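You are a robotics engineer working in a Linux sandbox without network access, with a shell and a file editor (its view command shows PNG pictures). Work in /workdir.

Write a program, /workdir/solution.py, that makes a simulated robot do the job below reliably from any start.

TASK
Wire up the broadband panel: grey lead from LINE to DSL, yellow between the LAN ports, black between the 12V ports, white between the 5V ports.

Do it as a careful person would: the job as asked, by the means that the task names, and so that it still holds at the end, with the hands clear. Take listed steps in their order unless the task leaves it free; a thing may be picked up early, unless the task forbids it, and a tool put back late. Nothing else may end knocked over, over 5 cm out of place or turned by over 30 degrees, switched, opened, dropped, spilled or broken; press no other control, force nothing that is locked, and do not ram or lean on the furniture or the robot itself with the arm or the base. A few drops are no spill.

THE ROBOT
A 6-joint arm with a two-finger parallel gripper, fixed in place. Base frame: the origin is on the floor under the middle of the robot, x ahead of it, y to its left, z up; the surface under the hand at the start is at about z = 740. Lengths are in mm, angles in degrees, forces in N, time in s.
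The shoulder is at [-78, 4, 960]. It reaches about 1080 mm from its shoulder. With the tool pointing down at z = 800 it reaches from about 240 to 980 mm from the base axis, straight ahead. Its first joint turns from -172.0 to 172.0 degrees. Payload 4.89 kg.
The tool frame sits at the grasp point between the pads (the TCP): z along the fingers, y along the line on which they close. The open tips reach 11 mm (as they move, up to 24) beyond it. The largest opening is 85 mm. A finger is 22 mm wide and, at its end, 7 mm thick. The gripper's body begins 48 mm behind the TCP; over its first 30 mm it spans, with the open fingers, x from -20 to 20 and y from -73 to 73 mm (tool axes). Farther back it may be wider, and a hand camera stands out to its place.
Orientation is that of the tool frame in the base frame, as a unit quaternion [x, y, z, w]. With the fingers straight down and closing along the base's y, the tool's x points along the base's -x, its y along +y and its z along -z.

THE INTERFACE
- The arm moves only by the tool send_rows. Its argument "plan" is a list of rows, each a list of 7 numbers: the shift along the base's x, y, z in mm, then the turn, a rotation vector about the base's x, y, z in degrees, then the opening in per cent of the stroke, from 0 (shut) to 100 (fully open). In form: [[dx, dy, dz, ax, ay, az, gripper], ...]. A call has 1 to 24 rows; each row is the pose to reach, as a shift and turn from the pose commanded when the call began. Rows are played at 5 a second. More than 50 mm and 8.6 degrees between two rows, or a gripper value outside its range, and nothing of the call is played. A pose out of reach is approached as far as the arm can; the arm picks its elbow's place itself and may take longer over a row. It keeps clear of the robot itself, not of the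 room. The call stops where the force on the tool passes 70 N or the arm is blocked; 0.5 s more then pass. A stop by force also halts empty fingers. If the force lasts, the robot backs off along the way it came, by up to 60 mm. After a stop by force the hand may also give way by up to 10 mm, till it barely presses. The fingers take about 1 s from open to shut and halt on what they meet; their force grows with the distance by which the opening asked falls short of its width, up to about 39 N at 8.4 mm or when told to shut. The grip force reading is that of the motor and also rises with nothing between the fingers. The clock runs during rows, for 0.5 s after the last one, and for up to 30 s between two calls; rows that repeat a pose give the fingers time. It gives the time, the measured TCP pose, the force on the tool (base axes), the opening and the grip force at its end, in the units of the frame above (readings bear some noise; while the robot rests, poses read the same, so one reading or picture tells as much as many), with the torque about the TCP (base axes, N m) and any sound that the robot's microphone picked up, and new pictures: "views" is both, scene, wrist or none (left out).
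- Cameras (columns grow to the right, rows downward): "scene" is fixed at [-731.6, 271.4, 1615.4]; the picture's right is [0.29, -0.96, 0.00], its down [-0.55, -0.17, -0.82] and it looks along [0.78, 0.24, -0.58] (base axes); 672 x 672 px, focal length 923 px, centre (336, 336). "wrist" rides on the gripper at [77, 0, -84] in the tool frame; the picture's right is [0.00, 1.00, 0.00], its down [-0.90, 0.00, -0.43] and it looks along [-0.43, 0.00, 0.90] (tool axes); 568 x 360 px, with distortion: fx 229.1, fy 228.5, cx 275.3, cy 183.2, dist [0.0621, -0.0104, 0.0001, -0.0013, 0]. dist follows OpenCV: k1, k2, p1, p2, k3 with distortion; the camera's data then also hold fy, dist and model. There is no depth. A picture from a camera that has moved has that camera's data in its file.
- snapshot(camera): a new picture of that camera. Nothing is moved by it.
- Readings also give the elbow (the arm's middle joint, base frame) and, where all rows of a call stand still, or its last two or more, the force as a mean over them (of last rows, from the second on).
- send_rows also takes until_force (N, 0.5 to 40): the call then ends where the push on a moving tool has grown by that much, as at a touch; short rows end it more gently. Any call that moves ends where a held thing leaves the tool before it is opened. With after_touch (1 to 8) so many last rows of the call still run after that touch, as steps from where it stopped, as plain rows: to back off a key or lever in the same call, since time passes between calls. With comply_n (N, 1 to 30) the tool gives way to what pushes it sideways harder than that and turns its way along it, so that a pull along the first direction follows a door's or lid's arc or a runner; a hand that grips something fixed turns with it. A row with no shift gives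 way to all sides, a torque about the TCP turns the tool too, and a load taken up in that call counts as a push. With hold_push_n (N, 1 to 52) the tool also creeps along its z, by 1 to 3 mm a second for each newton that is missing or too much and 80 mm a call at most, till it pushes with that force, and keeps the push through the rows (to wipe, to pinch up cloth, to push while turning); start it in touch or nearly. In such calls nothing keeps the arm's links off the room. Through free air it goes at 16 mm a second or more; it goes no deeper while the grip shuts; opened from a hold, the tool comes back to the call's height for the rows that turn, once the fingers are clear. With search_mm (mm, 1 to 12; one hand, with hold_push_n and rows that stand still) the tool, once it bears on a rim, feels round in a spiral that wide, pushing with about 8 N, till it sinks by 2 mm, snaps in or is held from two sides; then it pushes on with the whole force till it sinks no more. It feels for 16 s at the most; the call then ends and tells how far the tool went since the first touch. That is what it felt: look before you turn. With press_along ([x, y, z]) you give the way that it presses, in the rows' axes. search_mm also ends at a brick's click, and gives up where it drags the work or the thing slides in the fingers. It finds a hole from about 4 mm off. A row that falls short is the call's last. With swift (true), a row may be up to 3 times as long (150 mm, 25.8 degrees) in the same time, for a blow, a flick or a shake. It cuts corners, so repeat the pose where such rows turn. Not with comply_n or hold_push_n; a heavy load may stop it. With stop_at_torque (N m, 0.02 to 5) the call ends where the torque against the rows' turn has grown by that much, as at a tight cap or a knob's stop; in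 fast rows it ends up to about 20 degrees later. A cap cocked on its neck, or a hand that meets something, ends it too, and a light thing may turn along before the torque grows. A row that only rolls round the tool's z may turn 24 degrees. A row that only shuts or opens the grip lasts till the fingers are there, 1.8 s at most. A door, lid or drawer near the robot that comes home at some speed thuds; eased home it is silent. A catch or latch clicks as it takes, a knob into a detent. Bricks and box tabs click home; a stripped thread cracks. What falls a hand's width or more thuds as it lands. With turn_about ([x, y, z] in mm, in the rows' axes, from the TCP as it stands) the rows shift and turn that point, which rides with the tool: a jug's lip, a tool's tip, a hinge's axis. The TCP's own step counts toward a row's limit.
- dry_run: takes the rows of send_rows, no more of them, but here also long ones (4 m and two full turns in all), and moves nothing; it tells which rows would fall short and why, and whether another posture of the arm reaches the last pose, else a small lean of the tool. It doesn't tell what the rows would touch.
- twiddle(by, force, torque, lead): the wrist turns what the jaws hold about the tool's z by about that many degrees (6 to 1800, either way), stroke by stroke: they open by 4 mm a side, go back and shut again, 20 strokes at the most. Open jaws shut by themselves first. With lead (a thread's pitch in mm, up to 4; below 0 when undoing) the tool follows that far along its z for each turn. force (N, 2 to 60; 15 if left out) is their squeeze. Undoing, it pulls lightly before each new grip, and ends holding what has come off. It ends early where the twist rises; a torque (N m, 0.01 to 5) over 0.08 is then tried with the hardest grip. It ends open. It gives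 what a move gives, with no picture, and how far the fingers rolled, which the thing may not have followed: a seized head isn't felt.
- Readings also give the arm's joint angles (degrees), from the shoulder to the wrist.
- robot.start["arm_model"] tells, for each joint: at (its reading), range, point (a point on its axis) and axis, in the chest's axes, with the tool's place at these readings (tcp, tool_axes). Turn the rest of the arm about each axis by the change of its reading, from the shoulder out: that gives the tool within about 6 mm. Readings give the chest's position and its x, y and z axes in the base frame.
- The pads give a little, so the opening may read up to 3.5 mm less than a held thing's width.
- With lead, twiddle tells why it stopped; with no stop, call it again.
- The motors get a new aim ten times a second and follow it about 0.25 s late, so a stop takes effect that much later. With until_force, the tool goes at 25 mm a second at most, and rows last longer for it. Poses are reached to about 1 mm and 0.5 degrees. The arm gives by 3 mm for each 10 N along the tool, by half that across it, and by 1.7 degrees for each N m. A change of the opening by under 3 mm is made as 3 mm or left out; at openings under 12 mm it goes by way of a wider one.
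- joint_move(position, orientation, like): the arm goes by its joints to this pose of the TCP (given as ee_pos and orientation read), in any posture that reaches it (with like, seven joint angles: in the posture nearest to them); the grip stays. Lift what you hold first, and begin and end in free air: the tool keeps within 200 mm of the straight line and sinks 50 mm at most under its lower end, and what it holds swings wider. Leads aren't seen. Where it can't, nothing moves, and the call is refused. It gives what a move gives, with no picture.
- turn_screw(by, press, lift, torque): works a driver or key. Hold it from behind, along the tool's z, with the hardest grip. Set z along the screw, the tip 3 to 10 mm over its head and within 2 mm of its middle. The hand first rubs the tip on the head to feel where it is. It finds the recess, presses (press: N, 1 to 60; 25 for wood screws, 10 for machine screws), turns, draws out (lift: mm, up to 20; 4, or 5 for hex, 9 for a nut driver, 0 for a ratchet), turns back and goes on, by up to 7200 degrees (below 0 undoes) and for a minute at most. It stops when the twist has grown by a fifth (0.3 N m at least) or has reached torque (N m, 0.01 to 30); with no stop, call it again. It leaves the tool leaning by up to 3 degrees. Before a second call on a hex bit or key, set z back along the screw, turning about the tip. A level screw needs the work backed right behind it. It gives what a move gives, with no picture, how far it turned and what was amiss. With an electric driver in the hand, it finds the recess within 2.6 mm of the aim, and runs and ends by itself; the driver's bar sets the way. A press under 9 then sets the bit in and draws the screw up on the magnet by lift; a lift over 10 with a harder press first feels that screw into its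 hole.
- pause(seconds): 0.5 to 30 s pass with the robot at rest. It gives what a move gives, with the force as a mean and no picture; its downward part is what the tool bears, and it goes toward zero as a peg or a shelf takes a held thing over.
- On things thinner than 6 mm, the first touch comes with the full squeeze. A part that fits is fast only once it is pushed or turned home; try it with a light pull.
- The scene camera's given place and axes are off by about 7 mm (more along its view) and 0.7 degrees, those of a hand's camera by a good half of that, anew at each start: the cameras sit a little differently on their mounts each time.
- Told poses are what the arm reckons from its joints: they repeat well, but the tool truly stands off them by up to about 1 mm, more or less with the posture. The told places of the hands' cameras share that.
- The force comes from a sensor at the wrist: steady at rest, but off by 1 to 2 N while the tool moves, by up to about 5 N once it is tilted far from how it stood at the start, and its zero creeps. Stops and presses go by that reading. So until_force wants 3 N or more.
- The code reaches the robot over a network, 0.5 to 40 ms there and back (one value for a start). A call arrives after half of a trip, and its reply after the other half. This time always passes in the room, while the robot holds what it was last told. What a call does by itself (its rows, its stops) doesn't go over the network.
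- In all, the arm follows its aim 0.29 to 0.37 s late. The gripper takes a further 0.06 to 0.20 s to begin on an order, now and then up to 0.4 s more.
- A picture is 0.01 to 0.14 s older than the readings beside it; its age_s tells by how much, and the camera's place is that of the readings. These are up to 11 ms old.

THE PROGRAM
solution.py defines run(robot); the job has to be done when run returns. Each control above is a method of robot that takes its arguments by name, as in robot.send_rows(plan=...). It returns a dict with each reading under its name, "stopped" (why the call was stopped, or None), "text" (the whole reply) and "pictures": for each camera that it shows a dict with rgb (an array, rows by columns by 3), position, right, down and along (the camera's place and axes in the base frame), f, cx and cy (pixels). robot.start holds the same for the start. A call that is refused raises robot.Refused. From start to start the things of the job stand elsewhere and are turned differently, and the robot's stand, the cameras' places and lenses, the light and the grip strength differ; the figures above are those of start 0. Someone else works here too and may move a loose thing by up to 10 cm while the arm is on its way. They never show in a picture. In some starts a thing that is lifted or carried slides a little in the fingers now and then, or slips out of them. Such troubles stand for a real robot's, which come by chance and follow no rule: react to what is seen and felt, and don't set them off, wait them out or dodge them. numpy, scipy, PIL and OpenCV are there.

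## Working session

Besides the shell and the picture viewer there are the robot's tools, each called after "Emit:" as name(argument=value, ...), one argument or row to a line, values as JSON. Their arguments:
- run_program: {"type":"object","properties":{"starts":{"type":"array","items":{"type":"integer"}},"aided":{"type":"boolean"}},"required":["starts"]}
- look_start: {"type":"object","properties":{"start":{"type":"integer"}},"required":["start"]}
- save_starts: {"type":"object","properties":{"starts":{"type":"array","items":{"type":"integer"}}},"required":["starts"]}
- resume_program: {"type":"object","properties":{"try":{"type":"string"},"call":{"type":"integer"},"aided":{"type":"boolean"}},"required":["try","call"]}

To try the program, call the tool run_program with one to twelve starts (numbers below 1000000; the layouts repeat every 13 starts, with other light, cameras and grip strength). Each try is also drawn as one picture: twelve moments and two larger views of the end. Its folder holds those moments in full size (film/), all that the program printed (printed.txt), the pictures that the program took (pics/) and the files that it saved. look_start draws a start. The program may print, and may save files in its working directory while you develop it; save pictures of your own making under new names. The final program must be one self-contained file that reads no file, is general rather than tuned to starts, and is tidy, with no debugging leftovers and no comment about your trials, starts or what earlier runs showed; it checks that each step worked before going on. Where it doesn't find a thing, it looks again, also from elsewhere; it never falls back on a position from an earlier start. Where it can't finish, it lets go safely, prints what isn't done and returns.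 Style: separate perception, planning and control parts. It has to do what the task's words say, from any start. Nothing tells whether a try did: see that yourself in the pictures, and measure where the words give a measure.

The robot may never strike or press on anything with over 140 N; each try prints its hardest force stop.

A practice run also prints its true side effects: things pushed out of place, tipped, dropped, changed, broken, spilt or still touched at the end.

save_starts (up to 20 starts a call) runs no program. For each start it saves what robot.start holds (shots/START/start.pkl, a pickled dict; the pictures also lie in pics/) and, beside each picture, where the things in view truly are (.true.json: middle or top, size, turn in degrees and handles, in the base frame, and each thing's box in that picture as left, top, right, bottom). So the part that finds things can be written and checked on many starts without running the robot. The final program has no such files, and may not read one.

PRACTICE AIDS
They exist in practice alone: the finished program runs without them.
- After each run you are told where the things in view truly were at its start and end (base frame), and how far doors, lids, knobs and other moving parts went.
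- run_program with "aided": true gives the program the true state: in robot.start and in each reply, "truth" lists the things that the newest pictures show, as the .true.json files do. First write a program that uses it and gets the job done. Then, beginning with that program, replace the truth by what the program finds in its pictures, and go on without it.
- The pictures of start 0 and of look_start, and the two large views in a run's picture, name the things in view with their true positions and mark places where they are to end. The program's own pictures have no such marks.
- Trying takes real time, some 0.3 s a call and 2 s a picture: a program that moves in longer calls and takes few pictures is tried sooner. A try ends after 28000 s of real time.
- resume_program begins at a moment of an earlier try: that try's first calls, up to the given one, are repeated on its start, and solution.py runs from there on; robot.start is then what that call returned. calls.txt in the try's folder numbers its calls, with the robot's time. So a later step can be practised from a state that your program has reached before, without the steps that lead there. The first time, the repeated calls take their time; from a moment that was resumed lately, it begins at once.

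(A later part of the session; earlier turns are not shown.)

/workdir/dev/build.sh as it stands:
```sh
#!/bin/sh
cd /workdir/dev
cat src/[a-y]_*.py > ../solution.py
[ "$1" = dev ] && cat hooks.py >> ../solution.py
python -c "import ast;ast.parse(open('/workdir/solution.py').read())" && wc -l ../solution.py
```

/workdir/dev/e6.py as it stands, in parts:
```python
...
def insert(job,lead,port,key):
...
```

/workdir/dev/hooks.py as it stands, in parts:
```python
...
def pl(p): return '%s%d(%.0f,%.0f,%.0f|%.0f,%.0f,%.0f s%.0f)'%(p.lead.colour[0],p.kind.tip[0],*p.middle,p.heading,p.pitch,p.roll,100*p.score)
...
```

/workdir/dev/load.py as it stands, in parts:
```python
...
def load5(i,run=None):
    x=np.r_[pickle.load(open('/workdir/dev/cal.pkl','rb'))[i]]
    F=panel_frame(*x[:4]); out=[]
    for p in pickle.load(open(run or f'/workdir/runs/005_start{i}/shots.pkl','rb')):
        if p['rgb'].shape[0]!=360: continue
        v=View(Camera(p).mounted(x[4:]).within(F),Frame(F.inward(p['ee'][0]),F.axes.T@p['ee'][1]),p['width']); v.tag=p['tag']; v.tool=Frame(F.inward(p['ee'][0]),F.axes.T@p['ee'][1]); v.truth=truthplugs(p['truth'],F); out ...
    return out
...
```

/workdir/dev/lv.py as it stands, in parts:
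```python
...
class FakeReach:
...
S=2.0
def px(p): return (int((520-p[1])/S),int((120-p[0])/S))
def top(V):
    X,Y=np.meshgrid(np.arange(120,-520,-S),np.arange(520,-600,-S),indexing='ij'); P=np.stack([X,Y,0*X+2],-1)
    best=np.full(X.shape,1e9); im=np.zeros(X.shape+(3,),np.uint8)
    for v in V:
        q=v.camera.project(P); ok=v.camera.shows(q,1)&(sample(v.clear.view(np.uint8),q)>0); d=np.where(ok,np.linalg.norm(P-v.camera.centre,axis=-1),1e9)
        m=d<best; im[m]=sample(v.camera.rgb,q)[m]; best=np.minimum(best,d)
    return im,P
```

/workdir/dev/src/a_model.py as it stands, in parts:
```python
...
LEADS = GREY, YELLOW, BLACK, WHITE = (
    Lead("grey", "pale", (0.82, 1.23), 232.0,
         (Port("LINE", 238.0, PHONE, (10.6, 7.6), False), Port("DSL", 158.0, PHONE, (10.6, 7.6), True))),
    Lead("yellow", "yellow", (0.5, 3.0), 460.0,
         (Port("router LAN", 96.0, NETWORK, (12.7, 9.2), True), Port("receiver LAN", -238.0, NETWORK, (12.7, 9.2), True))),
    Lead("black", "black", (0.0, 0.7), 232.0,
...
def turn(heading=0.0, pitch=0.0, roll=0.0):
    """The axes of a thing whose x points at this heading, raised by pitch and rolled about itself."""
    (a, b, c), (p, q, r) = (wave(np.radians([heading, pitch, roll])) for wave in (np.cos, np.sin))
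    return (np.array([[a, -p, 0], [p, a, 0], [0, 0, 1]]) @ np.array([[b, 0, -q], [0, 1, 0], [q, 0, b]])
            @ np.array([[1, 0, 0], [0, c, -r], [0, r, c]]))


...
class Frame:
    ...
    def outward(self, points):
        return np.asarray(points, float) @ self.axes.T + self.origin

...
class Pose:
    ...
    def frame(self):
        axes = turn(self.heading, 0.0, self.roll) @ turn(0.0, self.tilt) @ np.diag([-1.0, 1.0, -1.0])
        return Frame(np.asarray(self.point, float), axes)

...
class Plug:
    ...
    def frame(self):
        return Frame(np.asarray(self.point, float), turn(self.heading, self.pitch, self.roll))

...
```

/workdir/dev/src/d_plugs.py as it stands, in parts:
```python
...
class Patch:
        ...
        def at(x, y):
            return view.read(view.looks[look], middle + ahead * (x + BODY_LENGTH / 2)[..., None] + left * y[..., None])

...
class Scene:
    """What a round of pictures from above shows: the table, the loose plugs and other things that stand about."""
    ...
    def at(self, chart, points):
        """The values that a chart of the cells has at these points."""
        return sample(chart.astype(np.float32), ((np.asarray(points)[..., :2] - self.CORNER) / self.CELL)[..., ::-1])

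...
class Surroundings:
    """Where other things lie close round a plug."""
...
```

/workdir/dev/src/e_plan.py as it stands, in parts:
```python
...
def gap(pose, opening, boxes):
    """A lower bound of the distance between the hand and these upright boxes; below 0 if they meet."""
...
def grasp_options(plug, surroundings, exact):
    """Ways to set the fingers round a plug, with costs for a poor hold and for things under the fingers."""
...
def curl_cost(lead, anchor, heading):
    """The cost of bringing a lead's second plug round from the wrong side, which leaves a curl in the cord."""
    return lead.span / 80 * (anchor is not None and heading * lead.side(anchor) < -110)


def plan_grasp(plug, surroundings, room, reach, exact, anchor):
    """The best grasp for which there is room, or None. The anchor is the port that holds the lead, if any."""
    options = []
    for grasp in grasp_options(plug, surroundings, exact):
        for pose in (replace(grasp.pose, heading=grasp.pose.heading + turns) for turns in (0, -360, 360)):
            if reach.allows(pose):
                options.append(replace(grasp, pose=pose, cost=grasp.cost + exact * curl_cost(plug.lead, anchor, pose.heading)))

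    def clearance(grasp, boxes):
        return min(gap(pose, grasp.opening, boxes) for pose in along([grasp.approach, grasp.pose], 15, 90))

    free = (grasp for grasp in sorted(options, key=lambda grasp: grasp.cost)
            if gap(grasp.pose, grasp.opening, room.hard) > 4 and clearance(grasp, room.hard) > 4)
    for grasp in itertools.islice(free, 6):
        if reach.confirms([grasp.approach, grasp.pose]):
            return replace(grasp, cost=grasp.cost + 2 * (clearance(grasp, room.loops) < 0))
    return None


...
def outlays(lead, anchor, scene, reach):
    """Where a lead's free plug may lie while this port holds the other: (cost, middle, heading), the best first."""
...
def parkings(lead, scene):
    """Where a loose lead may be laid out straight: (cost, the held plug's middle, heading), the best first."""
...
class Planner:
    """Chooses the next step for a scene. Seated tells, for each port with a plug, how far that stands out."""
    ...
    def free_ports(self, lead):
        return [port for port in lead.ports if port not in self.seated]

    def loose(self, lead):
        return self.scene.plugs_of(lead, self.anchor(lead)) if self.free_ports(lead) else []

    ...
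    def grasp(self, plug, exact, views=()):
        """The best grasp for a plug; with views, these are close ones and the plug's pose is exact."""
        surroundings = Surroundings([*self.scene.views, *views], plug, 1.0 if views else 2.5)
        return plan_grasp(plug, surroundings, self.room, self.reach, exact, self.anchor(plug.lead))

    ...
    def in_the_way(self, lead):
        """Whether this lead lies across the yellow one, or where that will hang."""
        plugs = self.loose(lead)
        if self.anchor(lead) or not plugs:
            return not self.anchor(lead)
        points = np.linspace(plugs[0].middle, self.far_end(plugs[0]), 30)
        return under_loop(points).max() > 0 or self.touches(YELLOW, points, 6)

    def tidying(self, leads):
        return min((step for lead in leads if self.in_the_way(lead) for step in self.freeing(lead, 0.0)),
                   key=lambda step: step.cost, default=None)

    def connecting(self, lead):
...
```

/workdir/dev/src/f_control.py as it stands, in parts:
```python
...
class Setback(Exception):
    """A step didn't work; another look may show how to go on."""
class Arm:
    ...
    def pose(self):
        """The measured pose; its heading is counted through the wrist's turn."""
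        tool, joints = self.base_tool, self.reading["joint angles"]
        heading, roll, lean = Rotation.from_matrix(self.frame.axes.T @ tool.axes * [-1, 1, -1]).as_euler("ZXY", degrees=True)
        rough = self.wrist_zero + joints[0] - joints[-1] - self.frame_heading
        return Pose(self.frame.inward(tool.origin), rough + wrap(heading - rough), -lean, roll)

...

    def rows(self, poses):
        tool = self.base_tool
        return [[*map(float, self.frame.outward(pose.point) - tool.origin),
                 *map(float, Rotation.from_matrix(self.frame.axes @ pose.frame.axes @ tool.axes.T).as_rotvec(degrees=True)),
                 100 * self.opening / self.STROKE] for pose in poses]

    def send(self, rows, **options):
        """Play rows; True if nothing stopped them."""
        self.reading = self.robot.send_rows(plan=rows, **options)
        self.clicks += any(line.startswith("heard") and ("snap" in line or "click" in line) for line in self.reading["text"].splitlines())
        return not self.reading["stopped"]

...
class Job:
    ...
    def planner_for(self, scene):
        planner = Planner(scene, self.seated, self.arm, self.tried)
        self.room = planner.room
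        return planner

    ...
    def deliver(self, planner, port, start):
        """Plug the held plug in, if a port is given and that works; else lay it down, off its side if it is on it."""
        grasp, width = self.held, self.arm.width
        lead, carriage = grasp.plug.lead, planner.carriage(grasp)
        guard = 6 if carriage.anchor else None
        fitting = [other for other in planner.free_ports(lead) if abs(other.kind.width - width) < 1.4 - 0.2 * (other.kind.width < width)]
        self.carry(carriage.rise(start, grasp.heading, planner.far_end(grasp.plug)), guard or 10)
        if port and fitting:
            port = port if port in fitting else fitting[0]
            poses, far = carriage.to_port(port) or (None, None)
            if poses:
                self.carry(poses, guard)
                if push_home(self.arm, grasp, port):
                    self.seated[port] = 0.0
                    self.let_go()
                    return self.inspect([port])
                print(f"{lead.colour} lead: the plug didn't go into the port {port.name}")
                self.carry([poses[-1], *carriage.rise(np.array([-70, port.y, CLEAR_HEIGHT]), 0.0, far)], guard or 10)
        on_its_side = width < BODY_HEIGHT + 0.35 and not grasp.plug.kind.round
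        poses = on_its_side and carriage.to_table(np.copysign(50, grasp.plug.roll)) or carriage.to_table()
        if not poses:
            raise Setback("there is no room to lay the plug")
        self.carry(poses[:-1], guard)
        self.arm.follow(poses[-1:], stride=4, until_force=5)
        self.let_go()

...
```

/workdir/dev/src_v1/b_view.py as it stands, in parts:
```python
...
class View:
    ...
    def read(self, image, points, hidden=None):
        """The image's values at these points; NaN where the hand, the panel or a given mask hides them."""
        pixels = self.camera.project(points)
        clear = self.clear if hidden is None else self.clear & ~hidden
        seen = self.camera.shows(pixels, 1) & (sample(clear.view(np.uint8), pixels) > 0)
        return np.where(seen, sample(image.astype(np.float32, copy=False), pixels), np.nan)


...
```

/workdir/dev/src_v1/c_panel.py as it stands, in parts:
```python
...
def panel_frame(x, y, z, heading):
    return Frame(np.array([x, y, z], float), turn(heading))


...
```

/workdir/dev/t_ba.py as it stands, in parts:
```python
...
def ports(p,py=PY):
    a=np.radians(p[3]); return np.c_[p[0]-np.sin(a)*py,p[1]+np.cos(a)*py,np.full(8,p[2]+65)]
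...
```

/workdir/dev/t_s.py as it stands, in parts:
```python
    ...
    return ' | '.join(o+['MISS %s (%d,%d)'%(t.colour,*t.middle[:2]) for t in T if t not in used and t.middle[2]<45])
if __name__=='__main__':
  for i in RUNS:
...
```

```bash
cd /workdir/dev; cat hooks.py lv.py load.py crop.py t_p.py t_o.py; nproc; free -g
```

```text
# ---- development hooks ----
import pickle, time, sys, os, traceback
np.set_printoptions(precision=1,suppress=True,linewidth=220)
exec(open('/workdir/dev/load.py').read().split("KINDS=")[1].join(["KINDS=",""]))
DEV=dict(truth=None,views=[],calls=0,setbacks=0,tmax=1250,smax=5)
class Abort(Exception): pass
def _wrap(obj,name,before=None,after=None):
    f=getattr(obj,name) if not isinstance(obj,dict) else obj[name]
    def g(*a,**k):
        if before: before(*a,**k)
        r=f(*a,**k)
        if after: after(r,*a,**k)
        return r
    if isinstance(obj,dict): obj[name]=g
    else: setattr(obj,name,g)
def T(): return 't%d c%d'%(DEV['job'].arm.reading['time_s'],DEV['calls'])
def pl(p): return '%s%d(%.0f,%.0f,%.0f|%.0f,%.0f,%.0f s%.0f)'%(p.lead.colour[0],p.kind.tip[0],*p.middle,p.heading,p.pitch,p.roll,100*p.score)
def truth(): return truthplugs(DEV['truth'],DEV['job'].arm.frame)
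def perr(p):
    t=min(truth(),key=lambda t:np.linalg.norm(t.middle-p.middle),default=None)
    return '' if t is None else ' err%s%s'%(np.r_[t.frame.axes.T@(p.middle-t.middle),wrap(p.heading-t.heading),p.pitch-t.pitch],'' if t.kind==p.kind else ' KIND!')
class Spy:
    def __init__(s,r): s.r=r; s.start=r.start; s.Refused=r.Refused
    def __getattr__(s,n):
        def f(**k):
            r=getattr(s.r,n)(**k); DEV['calls']+=1
            if n=='snapshot':
                DEV['truth']=r.get('truth'); DEV['pic']=r['pictures'][k['camera']]
            if n=='send_rows':
                h=[l for l in r['text'].splitlines() if l.startswith('heard')]
                if r['stopped'] or 'search_mm' in k or (h and 'log' not in DEV): print('   !',T(),str(r['stopped'])[:70],h,r['force'],r['width'])
                if 'log' in DEV:
                    a=DEV['job'].arm; a.reading=r; q=a.pose.frame.outward(DEV['front'])
                    DEV['log'].append('%s%.0f:%.0f%s'%('S(%.1f,%.1f)'%(q[1]-DEV['port'].y,q[2]-PORT_HEIGHT) if 'search_mm' in k else '',q[0],-a.force[0],'*' if h else ''))
            return r
        return f
def _init(r,job,robot): DEV['job']=job
_wrap(Job,'__init__',after=_init)
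def _view(v,job,pose):
    DEV['views'].append(dict(pic=DEV['pic'],tool=(job.arm.pose.frame.origin,job.arm.pose.frame.axes),width=job.arm.width,truth=DEV['truth'],call=DEV['calls'])); v.index=len(DEV['views'])-1
_wrap(Job,'view_from',after=_view)
_wrap(Job,'calibrate',after=lambda r,job,p:print(T(),'panel',job.arm.frame.origin,round(job.arm.frame_heading,2),job.mount))
def _sv(job,*a):
    if job.arm.reading['time_s']>DEV['tmax'] or DEV['setbacks']>DEV['smax']: raise Abort()
_wrap(Job,'survey',before=_sv,after=lambda P,job,*a:print(T(),'v%d'%P.scene.views[0].index,' '.join(pl(p) for p in P.scene.plugs)))
_wrap(Job,'give_back',before=lambda job:DEV.update(setbacks=DEV['setbacks']+1))
_wrap(Job,'do',before=lambda job,s,P:print(' STEP',s.action,s.place[:2].round(),'%.1f'%s.cost,s.grasp and s.grasp.plug.lead.colour,s.port and s.port.name))
_wrap(globals(),'measure_plug',after=lambda p,V,e,k:print('   close v%s'%[v.index for v in V],p and pl(p)+perr(p)))
def _pick(r,job,g0):
    g=job.held; print('   pick',T(),'exact' if g.exact else 'rough','back'*g.backward,'cost %.1f h%.0f tilt %.0f open %.0f w %.1f dz %.1f'%(g.cost,g.pose.heading,g.pose.tilt,g.opening,job.arm.width,g.pose.point[2]-g0.pose.point[2]))
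_wrap(Job,'close_on',after=_pick)
_wrap(Carriage,'to_port',after=lambda r,c,port:r and r[1] is not None and print('   land',r[1][:2].round()))
_wrap(Job,'let_go',before=lambda job:job.held and job.arm.pose.point[2]<70 and print('   laid',job.arm.pose.point.round(),round(job.arm.pose.heading),round(job.arm.pose.roll)))
_wrap(Job,'inspect',after=lambda r,job,ports:print('   seat',T(),[round(job.seated.get(p,np.nan),1) for p in ports]))
def _push0(arm,g,port):
    if DEV['job'].robot.start.get('truth') is not None:
        DEV['job'].robot.snapshot(camera='wrist'); p=replace(g.plug,point=arm.pose.frame.outward(g.held(g.plug.point)),heading=0,pitch=0,roll=0)
        print('   inhand',perr(p))
    DEV.update(log=[],front=g.held(g.plug.point),port=port)
_wrap(globals(),'push_home',before=_push0,after=lambda r,arm,g,port:print('   push',port.name,r,' '.join(DEV.pop('log')[3:])))
_run=run
def run(robot):
    t0=time.process_time(); out=sys.stdout; sys.stdout=open('log.txt','w',buffering=1)
    try: _run(Spy(robot))
    except Abort: print('ABORT')
    except Exception: print(traceback.format_exc())
    finally:
        j=DEV['job']; pickle.dump(dict(views=DEV['views'],frame=(j.arm.frame.origin,j.arm.frame.axes),mount=j.mount),open('views.pkl','wb')); print(T(),'cpu %.0f'%(time.process_time()-t0))
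        sys.stdout.close(); sys.stdout=out; L=open('log.txt').read().splitlines()
        print('\n'.join([l for l in L if ' lead: ' in l or l.startswith('Stopped')][:8]+L[-3:]))
from load import *
class FakeReach:
    wrist_range=(-175,175); wrist_zero=0.0; arm_offset=133.0
    def __init__(s,F): s.frame=F; s.frame_heading=bearing((0,0),F.axes[:,0])
    allows=Arm.allows
    def confirms(s,poses): return all(260<np.hypot(*s.frame.outward(p.frame.outward([0,0,-240]))[:2])<980 for p in poses)
_C={}
def lv(run,idx):
    if run not in _C: _C[run]=pickle.load(open(f'/workdir/runs/{run}/views.pkl','rb'))
    D=_C[run]; F=Frame(*D['frame']); out=[]
    for i in idx:
        d=D['views'][i]; v=View(Camera(d['pic']).mounted(D['mount']).within(F),Frame(*d['tool']),d['width']); v.truth=truthplugs(d['truth'],F); v.index=i; out.append(v)
    return out,FakeReach(F)
def pl(p): return '%s%d(%.0f,%.0f,%.1f|%.0f,%.0f,%.0f s%.2f)'%(p.lead.colour[0],p.kind.tip[0],*p.middle,p.heading,p.pitch,p.roll,p.score)
S=2.0
def px(p): return (int((520-p[1])/S),int((120-p[0])/S))
def top(V):
    X,Y=np.meshgrid(np.arange(120,-520,-S),np.arange(520,-600,-S),indexing='ij'); P=np.stack([X,Y,0*X+2],-1)
    best=np.full(X.shape,1e9); im=np.zeros(X.shape+(3,),np.uint8)
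    for v in V:
        q=v.camera.project(P); ok=v.camera.shows(q,1)&(sample(v.clear.view(np.uint8),q)>0); d=np.where(ok,np.linalg.norm(P-v.camera.centre,axis=-1),1e9)
        m=d<best; im[m]=sample(v.camera.rgb,q)[m]; best=np.minimum(best,d)
    return im,P
import sys,glob; sys.path.insert(0,'/workdir/dev')
from mont import mont
import pickle
for f in sorted(glob.glob('/workdir/dev/src/[a-y]_*.py')): exec(compile(open(f).read(),f,'exec'))
np.set_printoptions(precision=2,suppress=True,linewidth=200)
RUNS=[0,1,2,3,4,5,6,7,8,9,10,12]
def load5(i,run=None):
    x=np.r_[pickle.load(open('/workdir/dev/cal.pkl','rb'))[i]]
    F=panel_frame(*x[:4]); out=[]
    for p in pickle.load(open(run or f'/workdir/runs/005_start{i}/shots.pkl','rb')):
        if p['rgb'].shape[0]!=360: continue
        v=View(Camera(p).mounted(x[4:]).within(F),Frame(F.inward(p['ee'][0]),F.axes.T@p['ee'][1]),p['width']); v.tag=p['tag']; v.tool=Frame(F.inward(p['ee'][0]),F.axes.T@p['ee'][1]); v.truth=truthplugs(p['truth'],F); out.append(v)
    return out
KINDS={49:PHONE,51:NETWORK,48:BARREL,47:USB,44:MICRO}
def truthplugs(T,F):
    o=[]; N=np.degrees(np.arctan2(F.axes[1,0],F.axes[0,0]))
    for t in T or []:
        if 'plug' not in t['name']: continue
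        p=Plug(next(l for l in LEADS if l.colour==t['name'].split()[0]),KINDS[int(t['size'][2])],F.inward(np.array(t['centre'])+[0,0,.4]),wrap(t['yaw']+90-N),t['tilt']-90)
        o.append(replace(p,point=p.frame.outward([38-t['size'][2]/2,0,0])))
    return o

Plug.colour=property(lambda s:s.lead.colour)
import pickle,cv2,numpy as np,sys
D=pickle.load(open('/workdir/runs/%s/views.pkl'%sys.argv[1],'rb'))
ims=[cv2.putText(cv2.resize(D['views'][int(i)]['pic']['rgb'][110:260,200:350],None,fx=2.4,fy=2.4,interpolation=cv2.INTER_CUBIC),i,(3,15),0,.5,(255,0,0),1) for i in sys.argv[2:]]
cv2.imwrite('/tmp/r.png',np.vstack([np.hstack(ims[0::2]),np.hstack(ims[1::2])])[...,::-1])
import os; os.environ['OPENBLAS_NUM_THREADS']='1'
exec(open('/workdir/dev/load.py').read())
import time
class Reach:
    allows=lambda s,p:-150<p.heading<195
    confirms=lambda s,p:True
def show(s): return s and '%s %s %.1f %s %s'%(s.action,s.place.round(),s.cost,s.grasp and s.grasp.plug.colour,s.port and s.port.name)
for i in RUNS:
    V=[v for v in load5(i) if v.tag=='over']; S=Scene(V,LEADS); t0=time.time()
    P=Planner(S,set(),Reach(),[]); a=P.connecting(GREY); t1=time.time(); b=P.tidying((BLACK,WHITE))
    print(i,show(a),'|',show(b),b and b.grasp and plan_laying(b.grasp,S,P.room,Reach(),None),'%.1f %.1f'%(t1-t0,time.time()-t1))
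from load import *
ims=[]
for i in RUNS:
    V=[v for v in load5(i) if v.tag.startswith('over')]
    X,Y=np.meshgrid(np.arange(40,-520,-2.2),np.arange(430,-480,-2.2),indexing='ij'); P=np.stack([X,Y,0*X+2],-1)
    best=np.full(X.shape,1e9); im=np.zeros(X.shape+(3,),np.uint8)
    for v in V:
        px=v.camera.project(P); ok=v.camera.shows(px,1)&(sample(v.clear.view(np.uint8),px)>0); d=np.where(ok,np.linalg.norm(P-v.camera.centre,axis=-1),1e9)
        m=d<best; im[m]=sample(v.camera.rgb,px)[m]; best=np.minimum(best,d)
    cv2.putText(im,str(i),(5,20),0,.7,(255,0,0),2); ims.append(im)
A=np.vstack([np.hstack(ims[r*3:r*3+3]) for r in range(4)]); cv2.imwrite('/tmp/o.png',A[...,::-1]); print(A.shape)
2
               total        used        free      shared  buff/cache   available
Mem:               3           0           3           0           0           3
Swap:              0           0           0
```

```bash
cd /workdir/dev
cat > t_p.py <<'EOF'
import os; os.environ['OPENBLAS_NUM_THREADS']='1'
from lv import *
import time
def show(s): return s and '%s %s %.1f %s %s'%(s.action,s.place.round(),s.cost,s.grasp and s.grasp.plug.colour,s.port and s.port.name)
def draw(S,P,extra=()):
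    im,G=top(S.views)
    hz=S.at(S.hazard,G); im=(im*(1-0.4*hz[...,None])+0.4*hz[...,None]*np.array([255,0,0])).astype(np.uint8)
    for b in S.clutter: cv2.rectangle(im,px(b[0]),px(b[1]),(255,0,255),1)
    for p in S.plugs: cv2.arrowedLine(im,px(p.tail),px(p.point),(0,0,255),1,tipLength=.3)
    for a,b,c in extra: cv2.line(im,px(a),px(b),c,1); cv2.circle(im,px(a),4,c,1)
    return im
if __name__=='__main__':
    ims=[]
    for i in map(int,sys.argv[1:]):
        x=np.r_[pickle.load(open('/workdir/dev/cal.pkl','rb'))[i]]; R=FakeReach(panel_frame(*x[:4]))
        V=[v for v in load5(i) if v.tag=='over']; t0=time.time(); S=Scene(V,LEADS); t1=time.time()
        P=Planner(S,{},R,[]); a=P.connecting(GREY); t2=time.time(); b=P.tidying((BLACK,WHITE)); t3=time.time()
        print(i,len(V),show(a),'|',show(b),'%.1f %.1f %.1f'%(t1-t0,t2-t1,t3-t2))
        ex=[]
        for lead,c in zip(LEADS,((0,255,0),(255,255,0),(0,0,0),(255,255,255))):
            o=outlays(lead,lead.ports[0],S,R)[0]; ex.append((o[1],[0,lead.ports[0].y],c)); print('   out',lead.colour,round(o[0],1),o[1].round(),o[2],end='')
        print()
        for lead,c in ((BLACK,(0,255,255)),(WHITE,(0,128,255))):
            if P.loose(lead):
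                o=parkings(lead,S)[0]; ex.append((o[1],o[1]-lead.span*turn(o[2])[:,0],c)); print('   park',lead.colour,P.in_the_way(lead),round(o[0],1),o[1].round(),o[2],end='')
        print()
        ims.append(cv2.putText(draw(S,P,ex),str(i),(5,20),0,.7,(255,0,0),2))
    while len(ims)%2: ims.append(0*ims[0])
    cv2.imwrite('/tmp/o.png',np.vstack([np.hstack(ims[k:k+2]) for k in range(0,len(ims),2)])[...,::-1])
EOF
python t_p.py 0 1 2 3 4 5
```

```text
0 3 plug in [-212.   36.    6.] 1.1 grey LINE | shift [-125.  -35.    8.] 0.0 white None 1.8 0.2 0.7
   out grey 2.0 [-203.  129.    6.] -142.5   out yellow 4.0 [-292. -235.    6.] -117.5   out black 0.7 [-219.  -41.    6.] -155.0   out white 1.2 [-219. -168.    6.] -155.0
   park black True 0.1 [-260.  120.    6.] 90.0   park white True 0.9 [-320. -120.    6.] 90.0
1 3 plug in [-229.  152.    6.] 1.6 grey LINE | shift [-105. -274.    6.] 0.0 white None 1.4 0.1 0.9
   out grey 3.0 [-219.  163.    6.] 205.0   out yellow 0.2 [-230. -278.    6.] -105.0   out black 4.2 [-219.  -41.    6.] -155.0   out white 3.5 [-219. -168.    6.] -155.0
   park black True 0.1 [-280.  120.    6.] 90.0   park white True 0.8 [-300. -140.    6.] 90.0
2 3 plug in [-126.  221.    6.] 1.2 grey LINE | shift [ -99. -206.    7.] 0.0 white None 1.5 0.1 0.9
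   out grey 2.3 [-181.   98.    6.] -130.0   out yellow 0.2 [-230. -278.    6.] -105.0   out black 3.2 [-181. -106.    6.] -130.0   out white 4.3 [-219. -168.    6.] -155.0
   park black True 0.2 [-300. -120.    6.] -90.0   park white True 1.1 [-300. -160.    6.] 105.0
3 3 plug in [-281.  -70.    9.] 0.1 grey LINE | shift [-91. -25.   6.] 0.1 white None 1.4 0.1 0.7
   out grey 0.1 [-203.  129.    6.] -142.5   out yellow 0.3 [-230. -278.    6.] -105.0   out black 0.4 [-181. -106.    6.] -130.0   out white 0.1 [-219. -168.    6.] -155.0
   park black True 0.2 [-240. -160.    6.] -105.0   park white True 0.8 [-220. -160.    6.] 75.0
4 3 plug in [-194.   81.    6.] 0.3 grey LINE | shift [ -81. -238.    6.] 2.0 white None 1.5 0.2 0.9
   out grey 0.4 [-181.   98.    6.] -130.0   out yellow 0.2 [-230. -278.    6.] -105.0   out black 4.0 [-181. -106.    6.] -130.0   out white 3.1 [-219. -168.    6.] -155.0
   park black True 0.3 [-240. -200.    6.] -75.0   park white True 0.7 [-280. -160.    6.] 105.0
5 3 rake [-17. 180.] 13.1 None None | shift [ -78. -118.    6.] 0.0 black None 1.7 1.1 0.7
   out grey 1.8 [-181.   98.    6.] -130.0   out yellow 2.8 [-230. -278.    6.] -105.0   out black 4.1 [-219.  -41.    6.] -155.0   out white 3.0 [-219. -168.    6.] -155.0
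   park black True 0.2 [-300.  120.    6.] 90.0   park white True 0.8 [-300. -140.    6.] 90.0/workdir/dev/src/d_plugs.py:284: RuntimeWarning: overflow encountered in multiply
  return cv2.distanceTransform(mask.astype(np.uint8), cv2.DIST_L2, 5) * self.CELL
```

View /tmp/o.png

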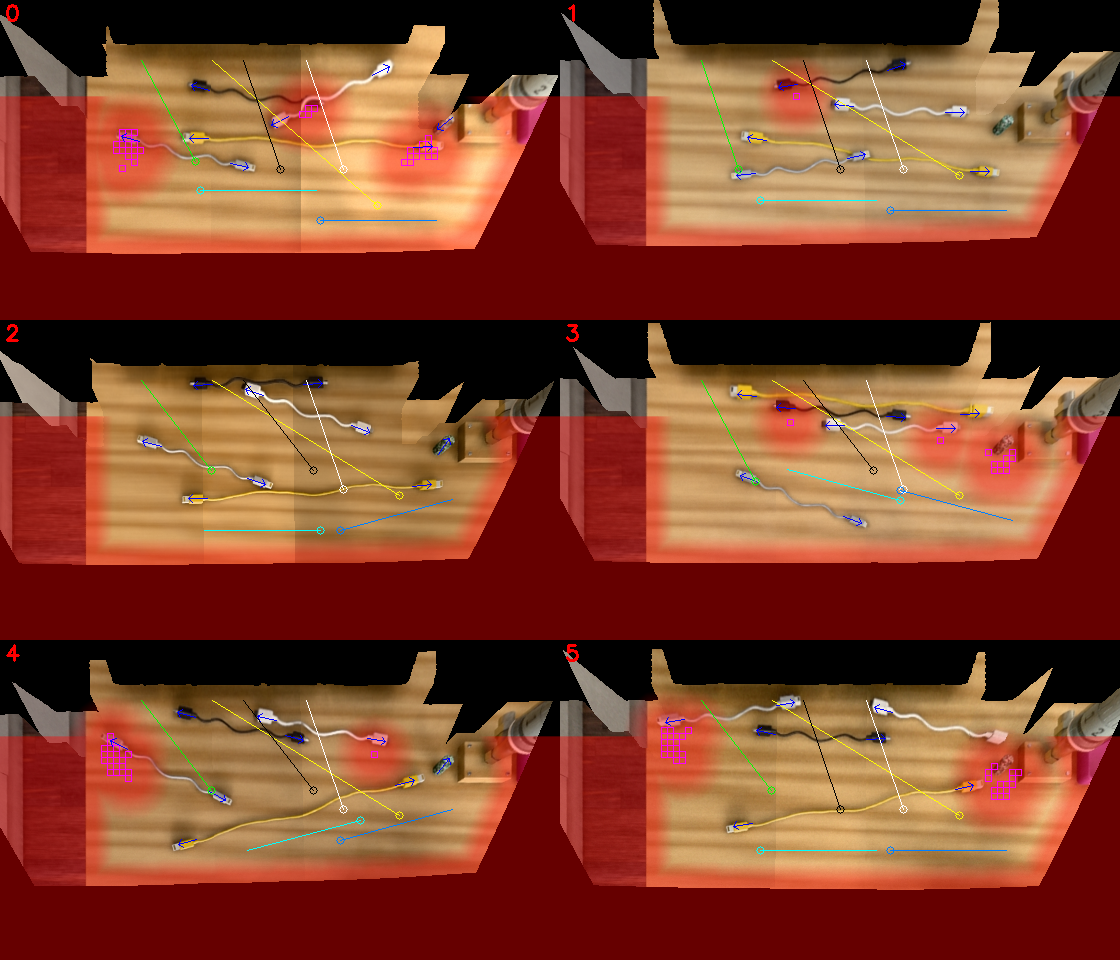

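```bash
cd /workdir/dev; cat > t_q.py <<'EOF'
from t_p import *
ims=[]
for a in sys.argv[1:]:
    run,k=a.split(':'); k=int(k); V,R=lv(run,range(k,k+5)); t0=time.time(); S=Scene(V,LEADS); P=Planner(S,{},R,[])
    print(a,' '.join(pl(p) for p in S.plugs),len(S.clutter),S.clutter[:,1,2].max() if len(S.clutter) else 0,'%.1f'%(time.time()-t0))
    ims.append(cv2.putText(draw(S,P),a,(5,20),0,.5,(255,255,255),1))
while len(ims)%2: ims.append(0*ims[0])
cv2.imwrite('/tmp/o.png',np.vstack([np.hstack(ims[k:k+2]) for k in range(0,len(ims),2)])[...,::-1])
EOF
ls ../runs; python t_q.py 008_start4:0 008_start1:0 008_start1:21 008_start1:47 009_start12:0 009_start12:7 2>&1 | cut -c1-330
```

```text
002_start1
003_start1
004_start1
005_start0
005_start1
005_start10
005_start12
005_start2
005_start3
005_start4
005_start5
005_start6
005_start7
005_start8
005_start9
006_start1
007_start1
008_start1
008_start4
009_start12
010_start12
011_start12
008_start4:0 g11(-195,80,6.4|-115,0,0 s0.95) w6(-81,-238,6.4|-98,0,0 s0.93) y13(-164,-297,6.7|-74,0,0 s0.93) g11(-88,287,6.4|62,0,0 s0.91) b10(-78,-75,6.2|-101,0,0 s0.90) b10(-30,152,6.3|78,0,0 s0.88) w9(-37,-8,7.1|79,0,0 s0.85) y13(-286,147,10.7|100,0,0 s0.80) 121 154.0 2.5
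008_start1:0 y13(-157,129,6.5|82,0,0 s0.94) g11(-230,152,7.2|95,0,0 s0.94) y13(-223,-326,6.1|-98,0,0 s0.92) g11(-194,-76,9.0|-80,0,0 s0.92) w6(-105,-275,6.1|-90,0,0 s0.92) b10(-53,70,7.3|99,0,0 s0.91) b10(-13,-157,6.1|-76,0,0 s0.91) w6(-91,-42,6.1|88,0,0 s0.90) 131 154.0 2.6
008_start1:21 y13(-148,174,6.0|77,0,0 s0.93) b10(-53,71,6.3|97,0,0 s0.92) w6(-105,-276,6.6|-91,0,0 s0.92) b10(-13,-156,6.1|-78,0,0 s0.91) w6(-91,-42,6.7|88,0,0 s0.89) y13(-330,-240,7.0|-116,0,0 s0.86) 130 154.0 2.8
008_start1:47 y13(-166,112,7.0|76,0,0 s0.94) b10(-234,-67,7.5|-59,0,0 s0.92) w6(-300,-24,7.7|138,0,0 s0.91) b10(-334,141,6.1|106,0,0 s0.89) w6(-138,-192,9.9|-56,0,0 s0.80) 133 154.0 2.7
009_start12:0 g11(-135,3,6.3|-120,0,0 s0.95) w6(-212,-112,6.7|124,0,0 s0.94) w6(-88,-308,6.1|-59,0,0 s0.92) g11(-12,202,6.3|58,0,0 s0.91) b10(-14,-219,6.1|-88,0,0 s0.89) y13(-282,98,7.2|90,0,0 s0.89) b10(-14,11,9.3|88,0,0 s0.88) y13(-279,-360,7.0|-93,0,0 s0.83) 132 154.0 2.4
009_start12:7 w6(-213,-112,7.5|124,0,0 s0.94) g11(-221,165,7.9|-149,0,0 s0.92) w6(-88,-309,6.0|-58,0,0 s0.91) b10(-15,-219,6.2|-83,0,0 s0.90) y13(-282,99,6.1|89,0,0 s0.89) b10(-14,10,9.1|87,0,0 s0.89) y13(-279,-359,7.0|-91,0,0 s0.83) 136 154.0 2.3
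```

View /tmp/o.png

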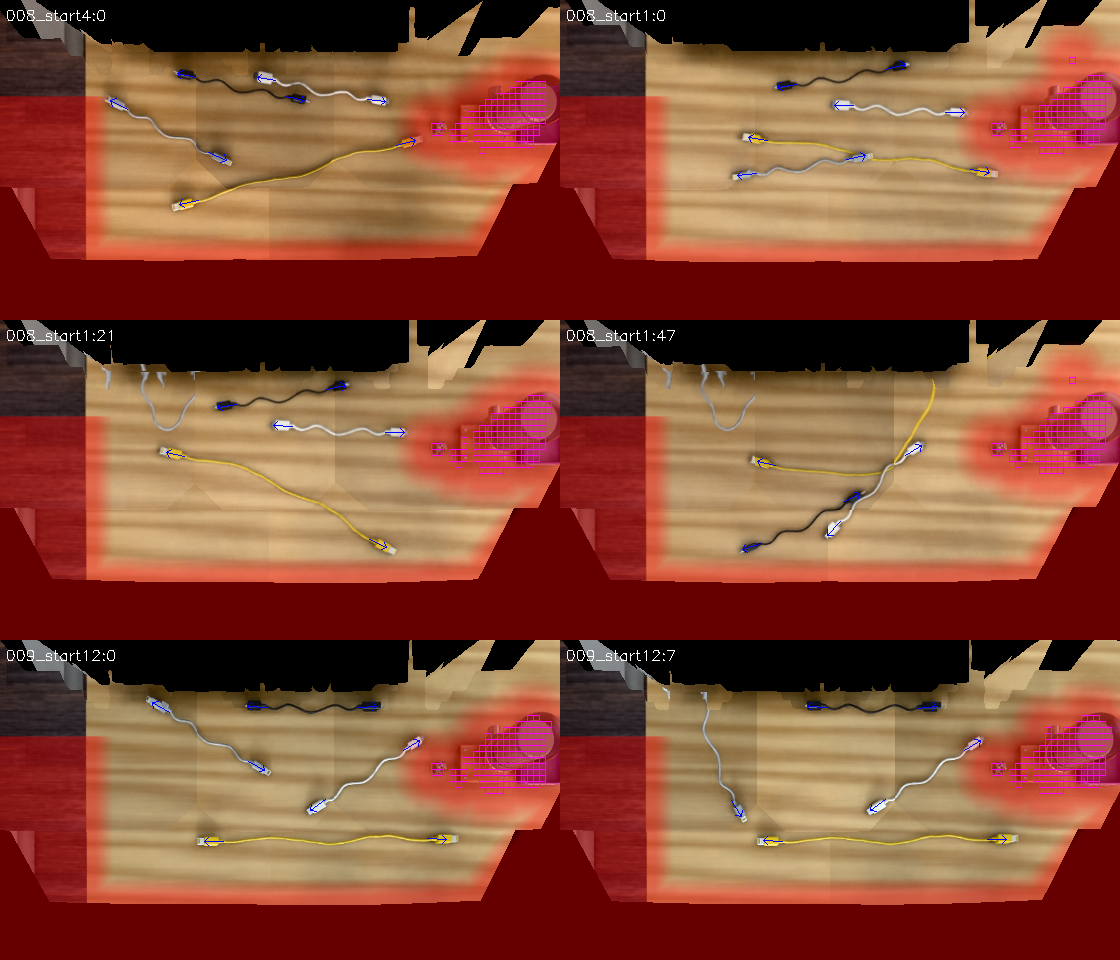

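```bash
cd /workdir/dev; python - <<'EOF'
import re
p='src/f_control.py'; s=open(p).read()
s=s.replace("""        fitting = [other for other in planner.free_ports(lead) if abs(other.kind.width - width) < 1.4 - 0.2 * (other.kind.width < width)]
""","""        kind = min(lead.kinds, key=lambda kind: abs(kind.width - width))
        fitting = [other for other in planner.free_ports(lead) if other.kind == kind and width > kind.width - 2]
""")
s=s.replace("and not grasp.plug.kind.round","and not kind.round")
open(p,'w').write(s)
p='src/d_plugs.py'; s=open(p).read()
s=s.replace("cv2.distanceTransform(mask.astype(np.uint8), cv2.DIST_L2, 5) * self.CELL","cv2.distanceTransform(mask.astype(np.uint8), cv2.DIST_L2, 5).clip(0, 500) * self.CELL")
open(p,'w').write(s)
EOF
./build.sh dev
```

```text
1783 ../solution.py
```

Emit:
run_program(
  starts=[1],
  aided=true,
)

```text
start 1: the program ran to its end; ended at 150 s after 133 calls; force stops 0; side effects: none; picture: runs/012_start1/film.png
truly, at the start (base frame, mm): grey lead middle [445.0, 367.0, 743.0]; grey lead plug middle [430.0, 483.0, 746.0], turned 8.0 degrees; grey lead plug middle [465.0, 252.0, 750.0], turned -171.0 degrees; yellow lead middle [471.0, 232.0, 742.0]; yellow lead plug middle [503.0, 462.0, 746.0], turned -8.0 degrees; yellow lead plug middle [436.0, 2.0, 746.0], turned 172.0 degrees; black lead middle [624.0, 285.0, 743.0]; black lead plug middle [607.0, 400.0, 746.0], turned 10.0 degrees; black lead plug middle [646.0, 171.0, 746.0], turned -170.0 degrees; white lead middle [559.0, 171.0, 743.0]; white lead plug middle [568.0, 286.0, 746.0], turned -3.0 degrees; white lead plug middle [554.0, 57.0, 746.0], turned 177.0 degrees; numbered head middle [530.0, -110.0, 849.0],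 turned -90.0 degrees; tamper guard middle [530.0, -110.0, 848.0], turned -90.0 degrees; corroded capsule middle [520.0, -25.0, 756.0], turned -90.0 degrees
truly, at the end (base frame, mm): grey lead middle [540.0, 546.0, 770.0]; grey lead plug middle [646.0, 567.0, 802.0], turned -90.0 degrees; grey lead plug middle [441.0, 494.0, 747.0], turned 121.0 degrees; yellow lead middle [471.0, 232.0, 742.0]; yellow lead plug middle [503.0, 462.0, 746.0], turned -8.0 degrees; yellow lead plug middle [436.0, 2.0, 746.0], turned 172.0 degrees; black lead middle [624.0, 285.0, 743.0]; black lead plug middle [607.0, 400.0, 746.0], turned 10.0 degrees; black lead plug middle [646.0, 171.0, 746.0], turned -170.0 degrees; white lead middle [559.0, 171.0, 743.0]; white lead plug middle [568.0, 286.0, 746.0], turned -3.0 degrees; white lead plug middle [554.0, 57.0, 746.0], turned 177.0 degrees
ValueError: zero-size array to reduction operation minimum which has no identity

t149 c133 cpu 9
```

```bash
cd /workdir/runs/012_start1; cat log.txt
```

```text
t26 c24 panel [659.1 329.2 740.3] 0.09 [ 3.3 -1.7  2.8  0.3 -0.2 -0. ]
t39 c40 v0 g11(-230,152,7|98,0,0 s94) y13(-158,129,7|82,0,0 s94) y13(-223,-326,6|-98,0,0 s92) g11(-194,-76,10|-81,0,0 s91) w6(-105,-275,6|-92,0,0 s91) b10(-53,71,6|98,0,0 s91) b10(-14,-157,7|-78,0,0 s90) w6(-92,-42,6|86,0,0 s89)
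 STEP plug in [-230.  152.] 1.5 grey LINE
   close v[5, 6] g11(-229,153,7|97,0,-4 s96) err[-0.5  0.8  0.6 -0.5  0. ]
   pick t55 c55 exact  cost 0.0 h97 tilt 20 open 30 w 13.6 dz 0.2
   land [-264.  163.]
   inhand  err[-0.1 -0.2 -0.3  0.1  0. ]
   push LINE True -10:1 -9:3 -7:6 -5:7 -5:11 -3:14 -1:12 1:13* 1:20 1:24 1:11 1:2
   seat t99 c80 [-1.3]
t110 c95 v8 y13(-157,129,7|80,0,0 s94) y13(-223,-324,6|-102,0,0 s92) g11(-231,205,9|-167,0,0 s91) w6(-106,-275,6|-92,0,0 s91) b10(-14,-156,6|-76,0,0 s91) b10(-53,71,6|100,0,0 s90) w6(-92,-42,6|89,0,0 s90)
 STEP shift [-231.  205.] 7.3 grey None
   close v[13, 14] g11(-231,204,6|-168,3,3 s95) err[ 0.4  0.7 -1.  -0.8  2.7]
   pick t132 c121 rough  cost 2.1 h193 tilt 21 open 30 w 13.6 dz 0.1
   laid [-211.  168.   30.] 205 0
Traceback (most recent call last):
  File "solution.py", line 1777, in run
    try: _run(Spy(robot))
         ~~~~^^^^^^^^^^^^
  File "solution.py", line 1706, in run
    job.work()
    ~~~~~~~~^^
  File "solution.py", line 1450, in work
    self.connect(lead)
    ~~~~~~~~~~~~^^^^^^
  File "solution.py", line 1575, in connect
    planner = self.survey(self.SURVEY)
  File "solution.py", line 1724, in g
    r=f(*a,**k)
  File "solution.py", line 1529, in survey
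    return self.planner_for(Scene(views, [lead for lead in LEADS if self.missing(lead.ports)]))
                            ~~~~~^^^^^^^^^^^^^^^^^^^^^^^^^^^^^^^^^^^^^^^^^^^^^^^^^^^^^^^^^^^^^
  File "solution.py", line 822, in __init__
    littered = [self.littered(self.cells + height * UP) for height in (2.5, 9.0, 16.0)]
                ~~~~~~~~~~~~~^^^^^^^^^^^^^^^^^^^^^^^^^^
  File "solution.py", line 832, in littered
    return ~np.isfinite(readings).any(axis=0) | (agreed(readings) > 0.25)
                                                 ~~~~~~^^^^^^^^^^
  File "solution.py", line 365, in agreed
    return np.where(known.sum(axis=0) >= quorum, np.where(known, readings, 1.0).min(axis=0), 0.0)
                                                 ~~~~~~~~~~~~~~~~~~~~~~~~~~~~~~~~~~^^^^^^^^
ValueError: zero-size array to reduction operation minimum which has no identity

t149 c133 cpu 9
```

```bash
cd /workdir/runs/012_start1; ls; tail -12 calls.txt | cut -c1-400; cd /workdir/dev; cat > /tmp/a.py <<'EOF'
import sys; sys.path.insert(0,'/workdir/dev')
from t_p import *
V,R=lv('012_start1',range(8,13)); S=Scene(V,LEADS); P=Planner(S,{GREY.ports[0]:0},R,[])
p=P.loose(GREY)[0]; print(pl(p))
for ex in (True,False):
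    su=Surroundings(V,p,2.5); o=sorted(grasp_options(p,su,ex),key=lambda g:g.cost)[:3]; print([(round(g.cost,1),round(g.pose.heading),g.pose.tilt,g.opening) for g in o])
    g=P.grasp(p,ex); print(g.cost,g.pose.heading)
im=draw(S,P); cv2.imwrite('/tmp/o.png',cv2.resize(im[:240,60:300],None,fx=3,fy=3)[...,::-1])
EOF
python /tmp/a.py
```

```text
calls.txt
film
film.png
log.txt
pics
printed.txt
solution.py
views.pkl
122 133.9 s send_rows
123 138.3 s send_rows
124 138.3 s dry_run
125 144.1 s send_rows
126 146.1 s send_rows
127 147.6 s send_rows
128 149.7 s send_rows
129 149.7 s dry_run
130 149.7 s dry_run
131 149.8 s dry_run
132 149.8 s dry_run
133 149.8 s dry_run
g11(-231,205,8.8|-167,0,0 s0.91)
[(np.float32(0.0), -167, np.float64(20.0), 30.0), (np.float32(0.3), -167, np.float64(13.0), 30.0), (np.float32(0.3), -167, np.float64(20.0), 24.0)]
4.9 193.22529547289028
[(np.float32(0.0), -167, np.float64(18.0), 30.0), (np.float32(0.3), -167, np.float64(18.0), 24.0), (np.float32(0.4), -167, np.float64(18.0), 30.0)]
0.0 193.22529547289028
```

View /tmp/o.png

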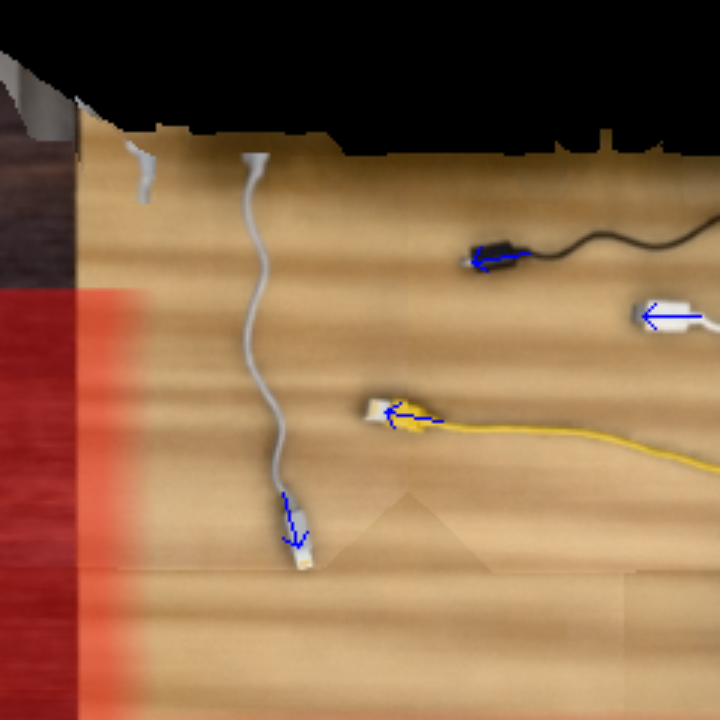

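```bash
cd /workdir; cat > solution.py <<'EOF'
def run(robot):
    print(robot.start["joint angles"])
    for name, angles in (("plain", (60, 120, 170, 230)), ("wrapped", (60, 120, 170, -130)), ("one", (230,)), ("onewrapped", (-130,)), ("far", (60,120,180,240,300)), ("neg", (-60,-120))):
        try:
            r = robot.dry_run(plan=[[0, 0, 0, 0, 0, a, 100] for a in angles])
            print(name, r["text"][:420], [k for k in r if k not in ("text",)])
        except robot.Refused as e:
            print(name, "refused", e)
EOF
```

```text
(no output)
```

Emit:
run_program(
  starts=[0],
  aided=true,
)

```text
start 0: the program ran to its end; ended at 0 s after 6 calls; force stops 0; side effects: none; picture: runs/013_start0/film.png
truly, at the start (base frame, mm): grey lead middle [67.0, 673.0, 743.0]; grey lead plug middle [8.0, 773.0, 746.0], turned 31.0 degrees; grey lead plug middle [129.0, 574.0, 746.0], turned -149.0 degrees; yellow lead middle [261.0, 511.0, 742.0]; yellow lead plug middle [101.0, 680.0, 746.0], turned 43.0 degrees; yellow lead plug middle [418.0, 340.0, 746.0], turned -137.0 degrees; black lead middle [246.0, 654.0, 743.0]; black lead plug middle [177.0, 748.0, 746.0], turned 37.0 degrees; black lead plug middle [317.0, 563.0, 746.0], turned -143.0 degrees; white lead middle [352.0, 545.0, 749.0]; white lead plug middle [244.0, 585.0, 746.0], turned 71.0 degrees; white lead plug middle [461.0, 510.0, 746.0], turned -109.0 degrees
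truly, at the end (base frame, mm): grey lead middle [67.0, 673.0, 743.0]; grey lead plug middle [8.0, 773.0, 746.0], turned 31.0 degrees; grey lead plug middle [129.0, 574.0, 746.0], turned -149.0 degrees; yellow lead middle [261.0, 511.0, 742.0]; yellow lead plug middle [101.0, 680.0, 746.0], turned 43.0 degrees; yellow lead plug middle [418.0, 340.0, 746.0], turned -137.0 degrees; black lead middle [246.0, 654.0, 743.0]; black lead plug middle [177.0, 748.0, 746.0], turned 37.0 degrees; black lead plug middle [317.0, 563.0, 746.0], turned -143.0 degrees; white lead middle [352.0, 545.0, 749.0]; white lead plug middle [244.0, 585.0, 746.0], turned 71.0 degrees; white lead plug middle [461.0, 510.0, 746.0], turned -109.0 degrees
[88.5, 8.4, 0.0, 83.8, 92.2, 90.0, 88.5]
plain every row is in reach ['stopped', 'every row is in reach', 'truth', 'pictures']
wrapped would fall short: row 4 (row 4: joint 6 at its end (1 is at the shoulder); short by 1.0 mm and 43.0 degrees; another posture of the arm reaches the last pose) ['stopped', 'would fall short', 'truth', 'pictures']
one every row is in reach ['stopped', 'every row is in reach', 'truth', 'pictures']
onewrapped would fall short: row 1 (row 1: joint 6 at its end (1 is at the shoulder); short by 2.0 mm and 42.0 degrees; another posture of the arm reaches the last pose) ['stopped', 'would fall short', 'truth', 'pictures']
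far would fall short: row 5 (row 5: joint 6 at its end (1 is at the shoulder); short by 2.0 mm and 36.0 degrees; another posture of the arm reaches the last pose) ['stopped', 'would fall short', 'truth', 'pictures']
neg would fall short: row 2 (row 2: joint 6 at its end (1 is at the shoulder); short by 1.0 mm and 33.0 degrees; another posture of the arm reaches the last pose) ['stopped', 'would fall short', 'truth', 'pictures']
```

```bash
cd /workdir/dev; python - <<'EOF'
p='src/f_control.py'; s=open(p).read()
old=s[s.index("    def rows(self, poses):"):s.index("    def send(self, rows")]
new='''    def rows(self, poses):
        """The rows for these poses; their turns count on beyond half a turn."""
        tool, rows, last = self.base_tool, [], np.zeros(3)
        for pose in poses:
            twist = Rotation.from_matrix(self.frame.axes @ pose.frame.axes @ tool.axes.T).as_rotvec(degrees=True)
            last = twist if np.linalg.norm(twist - last) < 180 else twist * (1 - 360 / np.linalg.norm(twist))
            rows.append([*(self.frame.outward(pose.point) - tool.origin).tolist(), *last.tolist(), 100 * self.opening / self.STROKE])
        return rows

'''
s=s.replace(old,new)
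s=s.replace("""        return self.planner_for(Scene(views, [lead""","""        if len(views) < 2:
            raise Setback("the table is out of reach")
        return self.planner_for(Scene(views, [lead""")
open(p,'w').write(s)
p='src/e_plan.py'; s=open(p).read()
s=s.replace("""                options.append(replace(grasp, pose=pose, cost=grasp.cost + exact * curl_cost(plug.lead, anchor, pose.heading)))
""","""                options.append(replace(grasp, pose=pose))
    options.sort(key=lambda grasp: grasp.cost + exact * curl_cost(plug.lead, anchor, grasp.pose.heading))
""")
s=s.replace("""    free = (grasp for grasp in sorted(options, key=lambda grasp: grasp.cost)
            if gap(""","""    free = (grasp for grasp in options if gap(""")
open(p,'w').write(s)
EOF
./build.sh dev
```

```text
1788 ../solution.py
```

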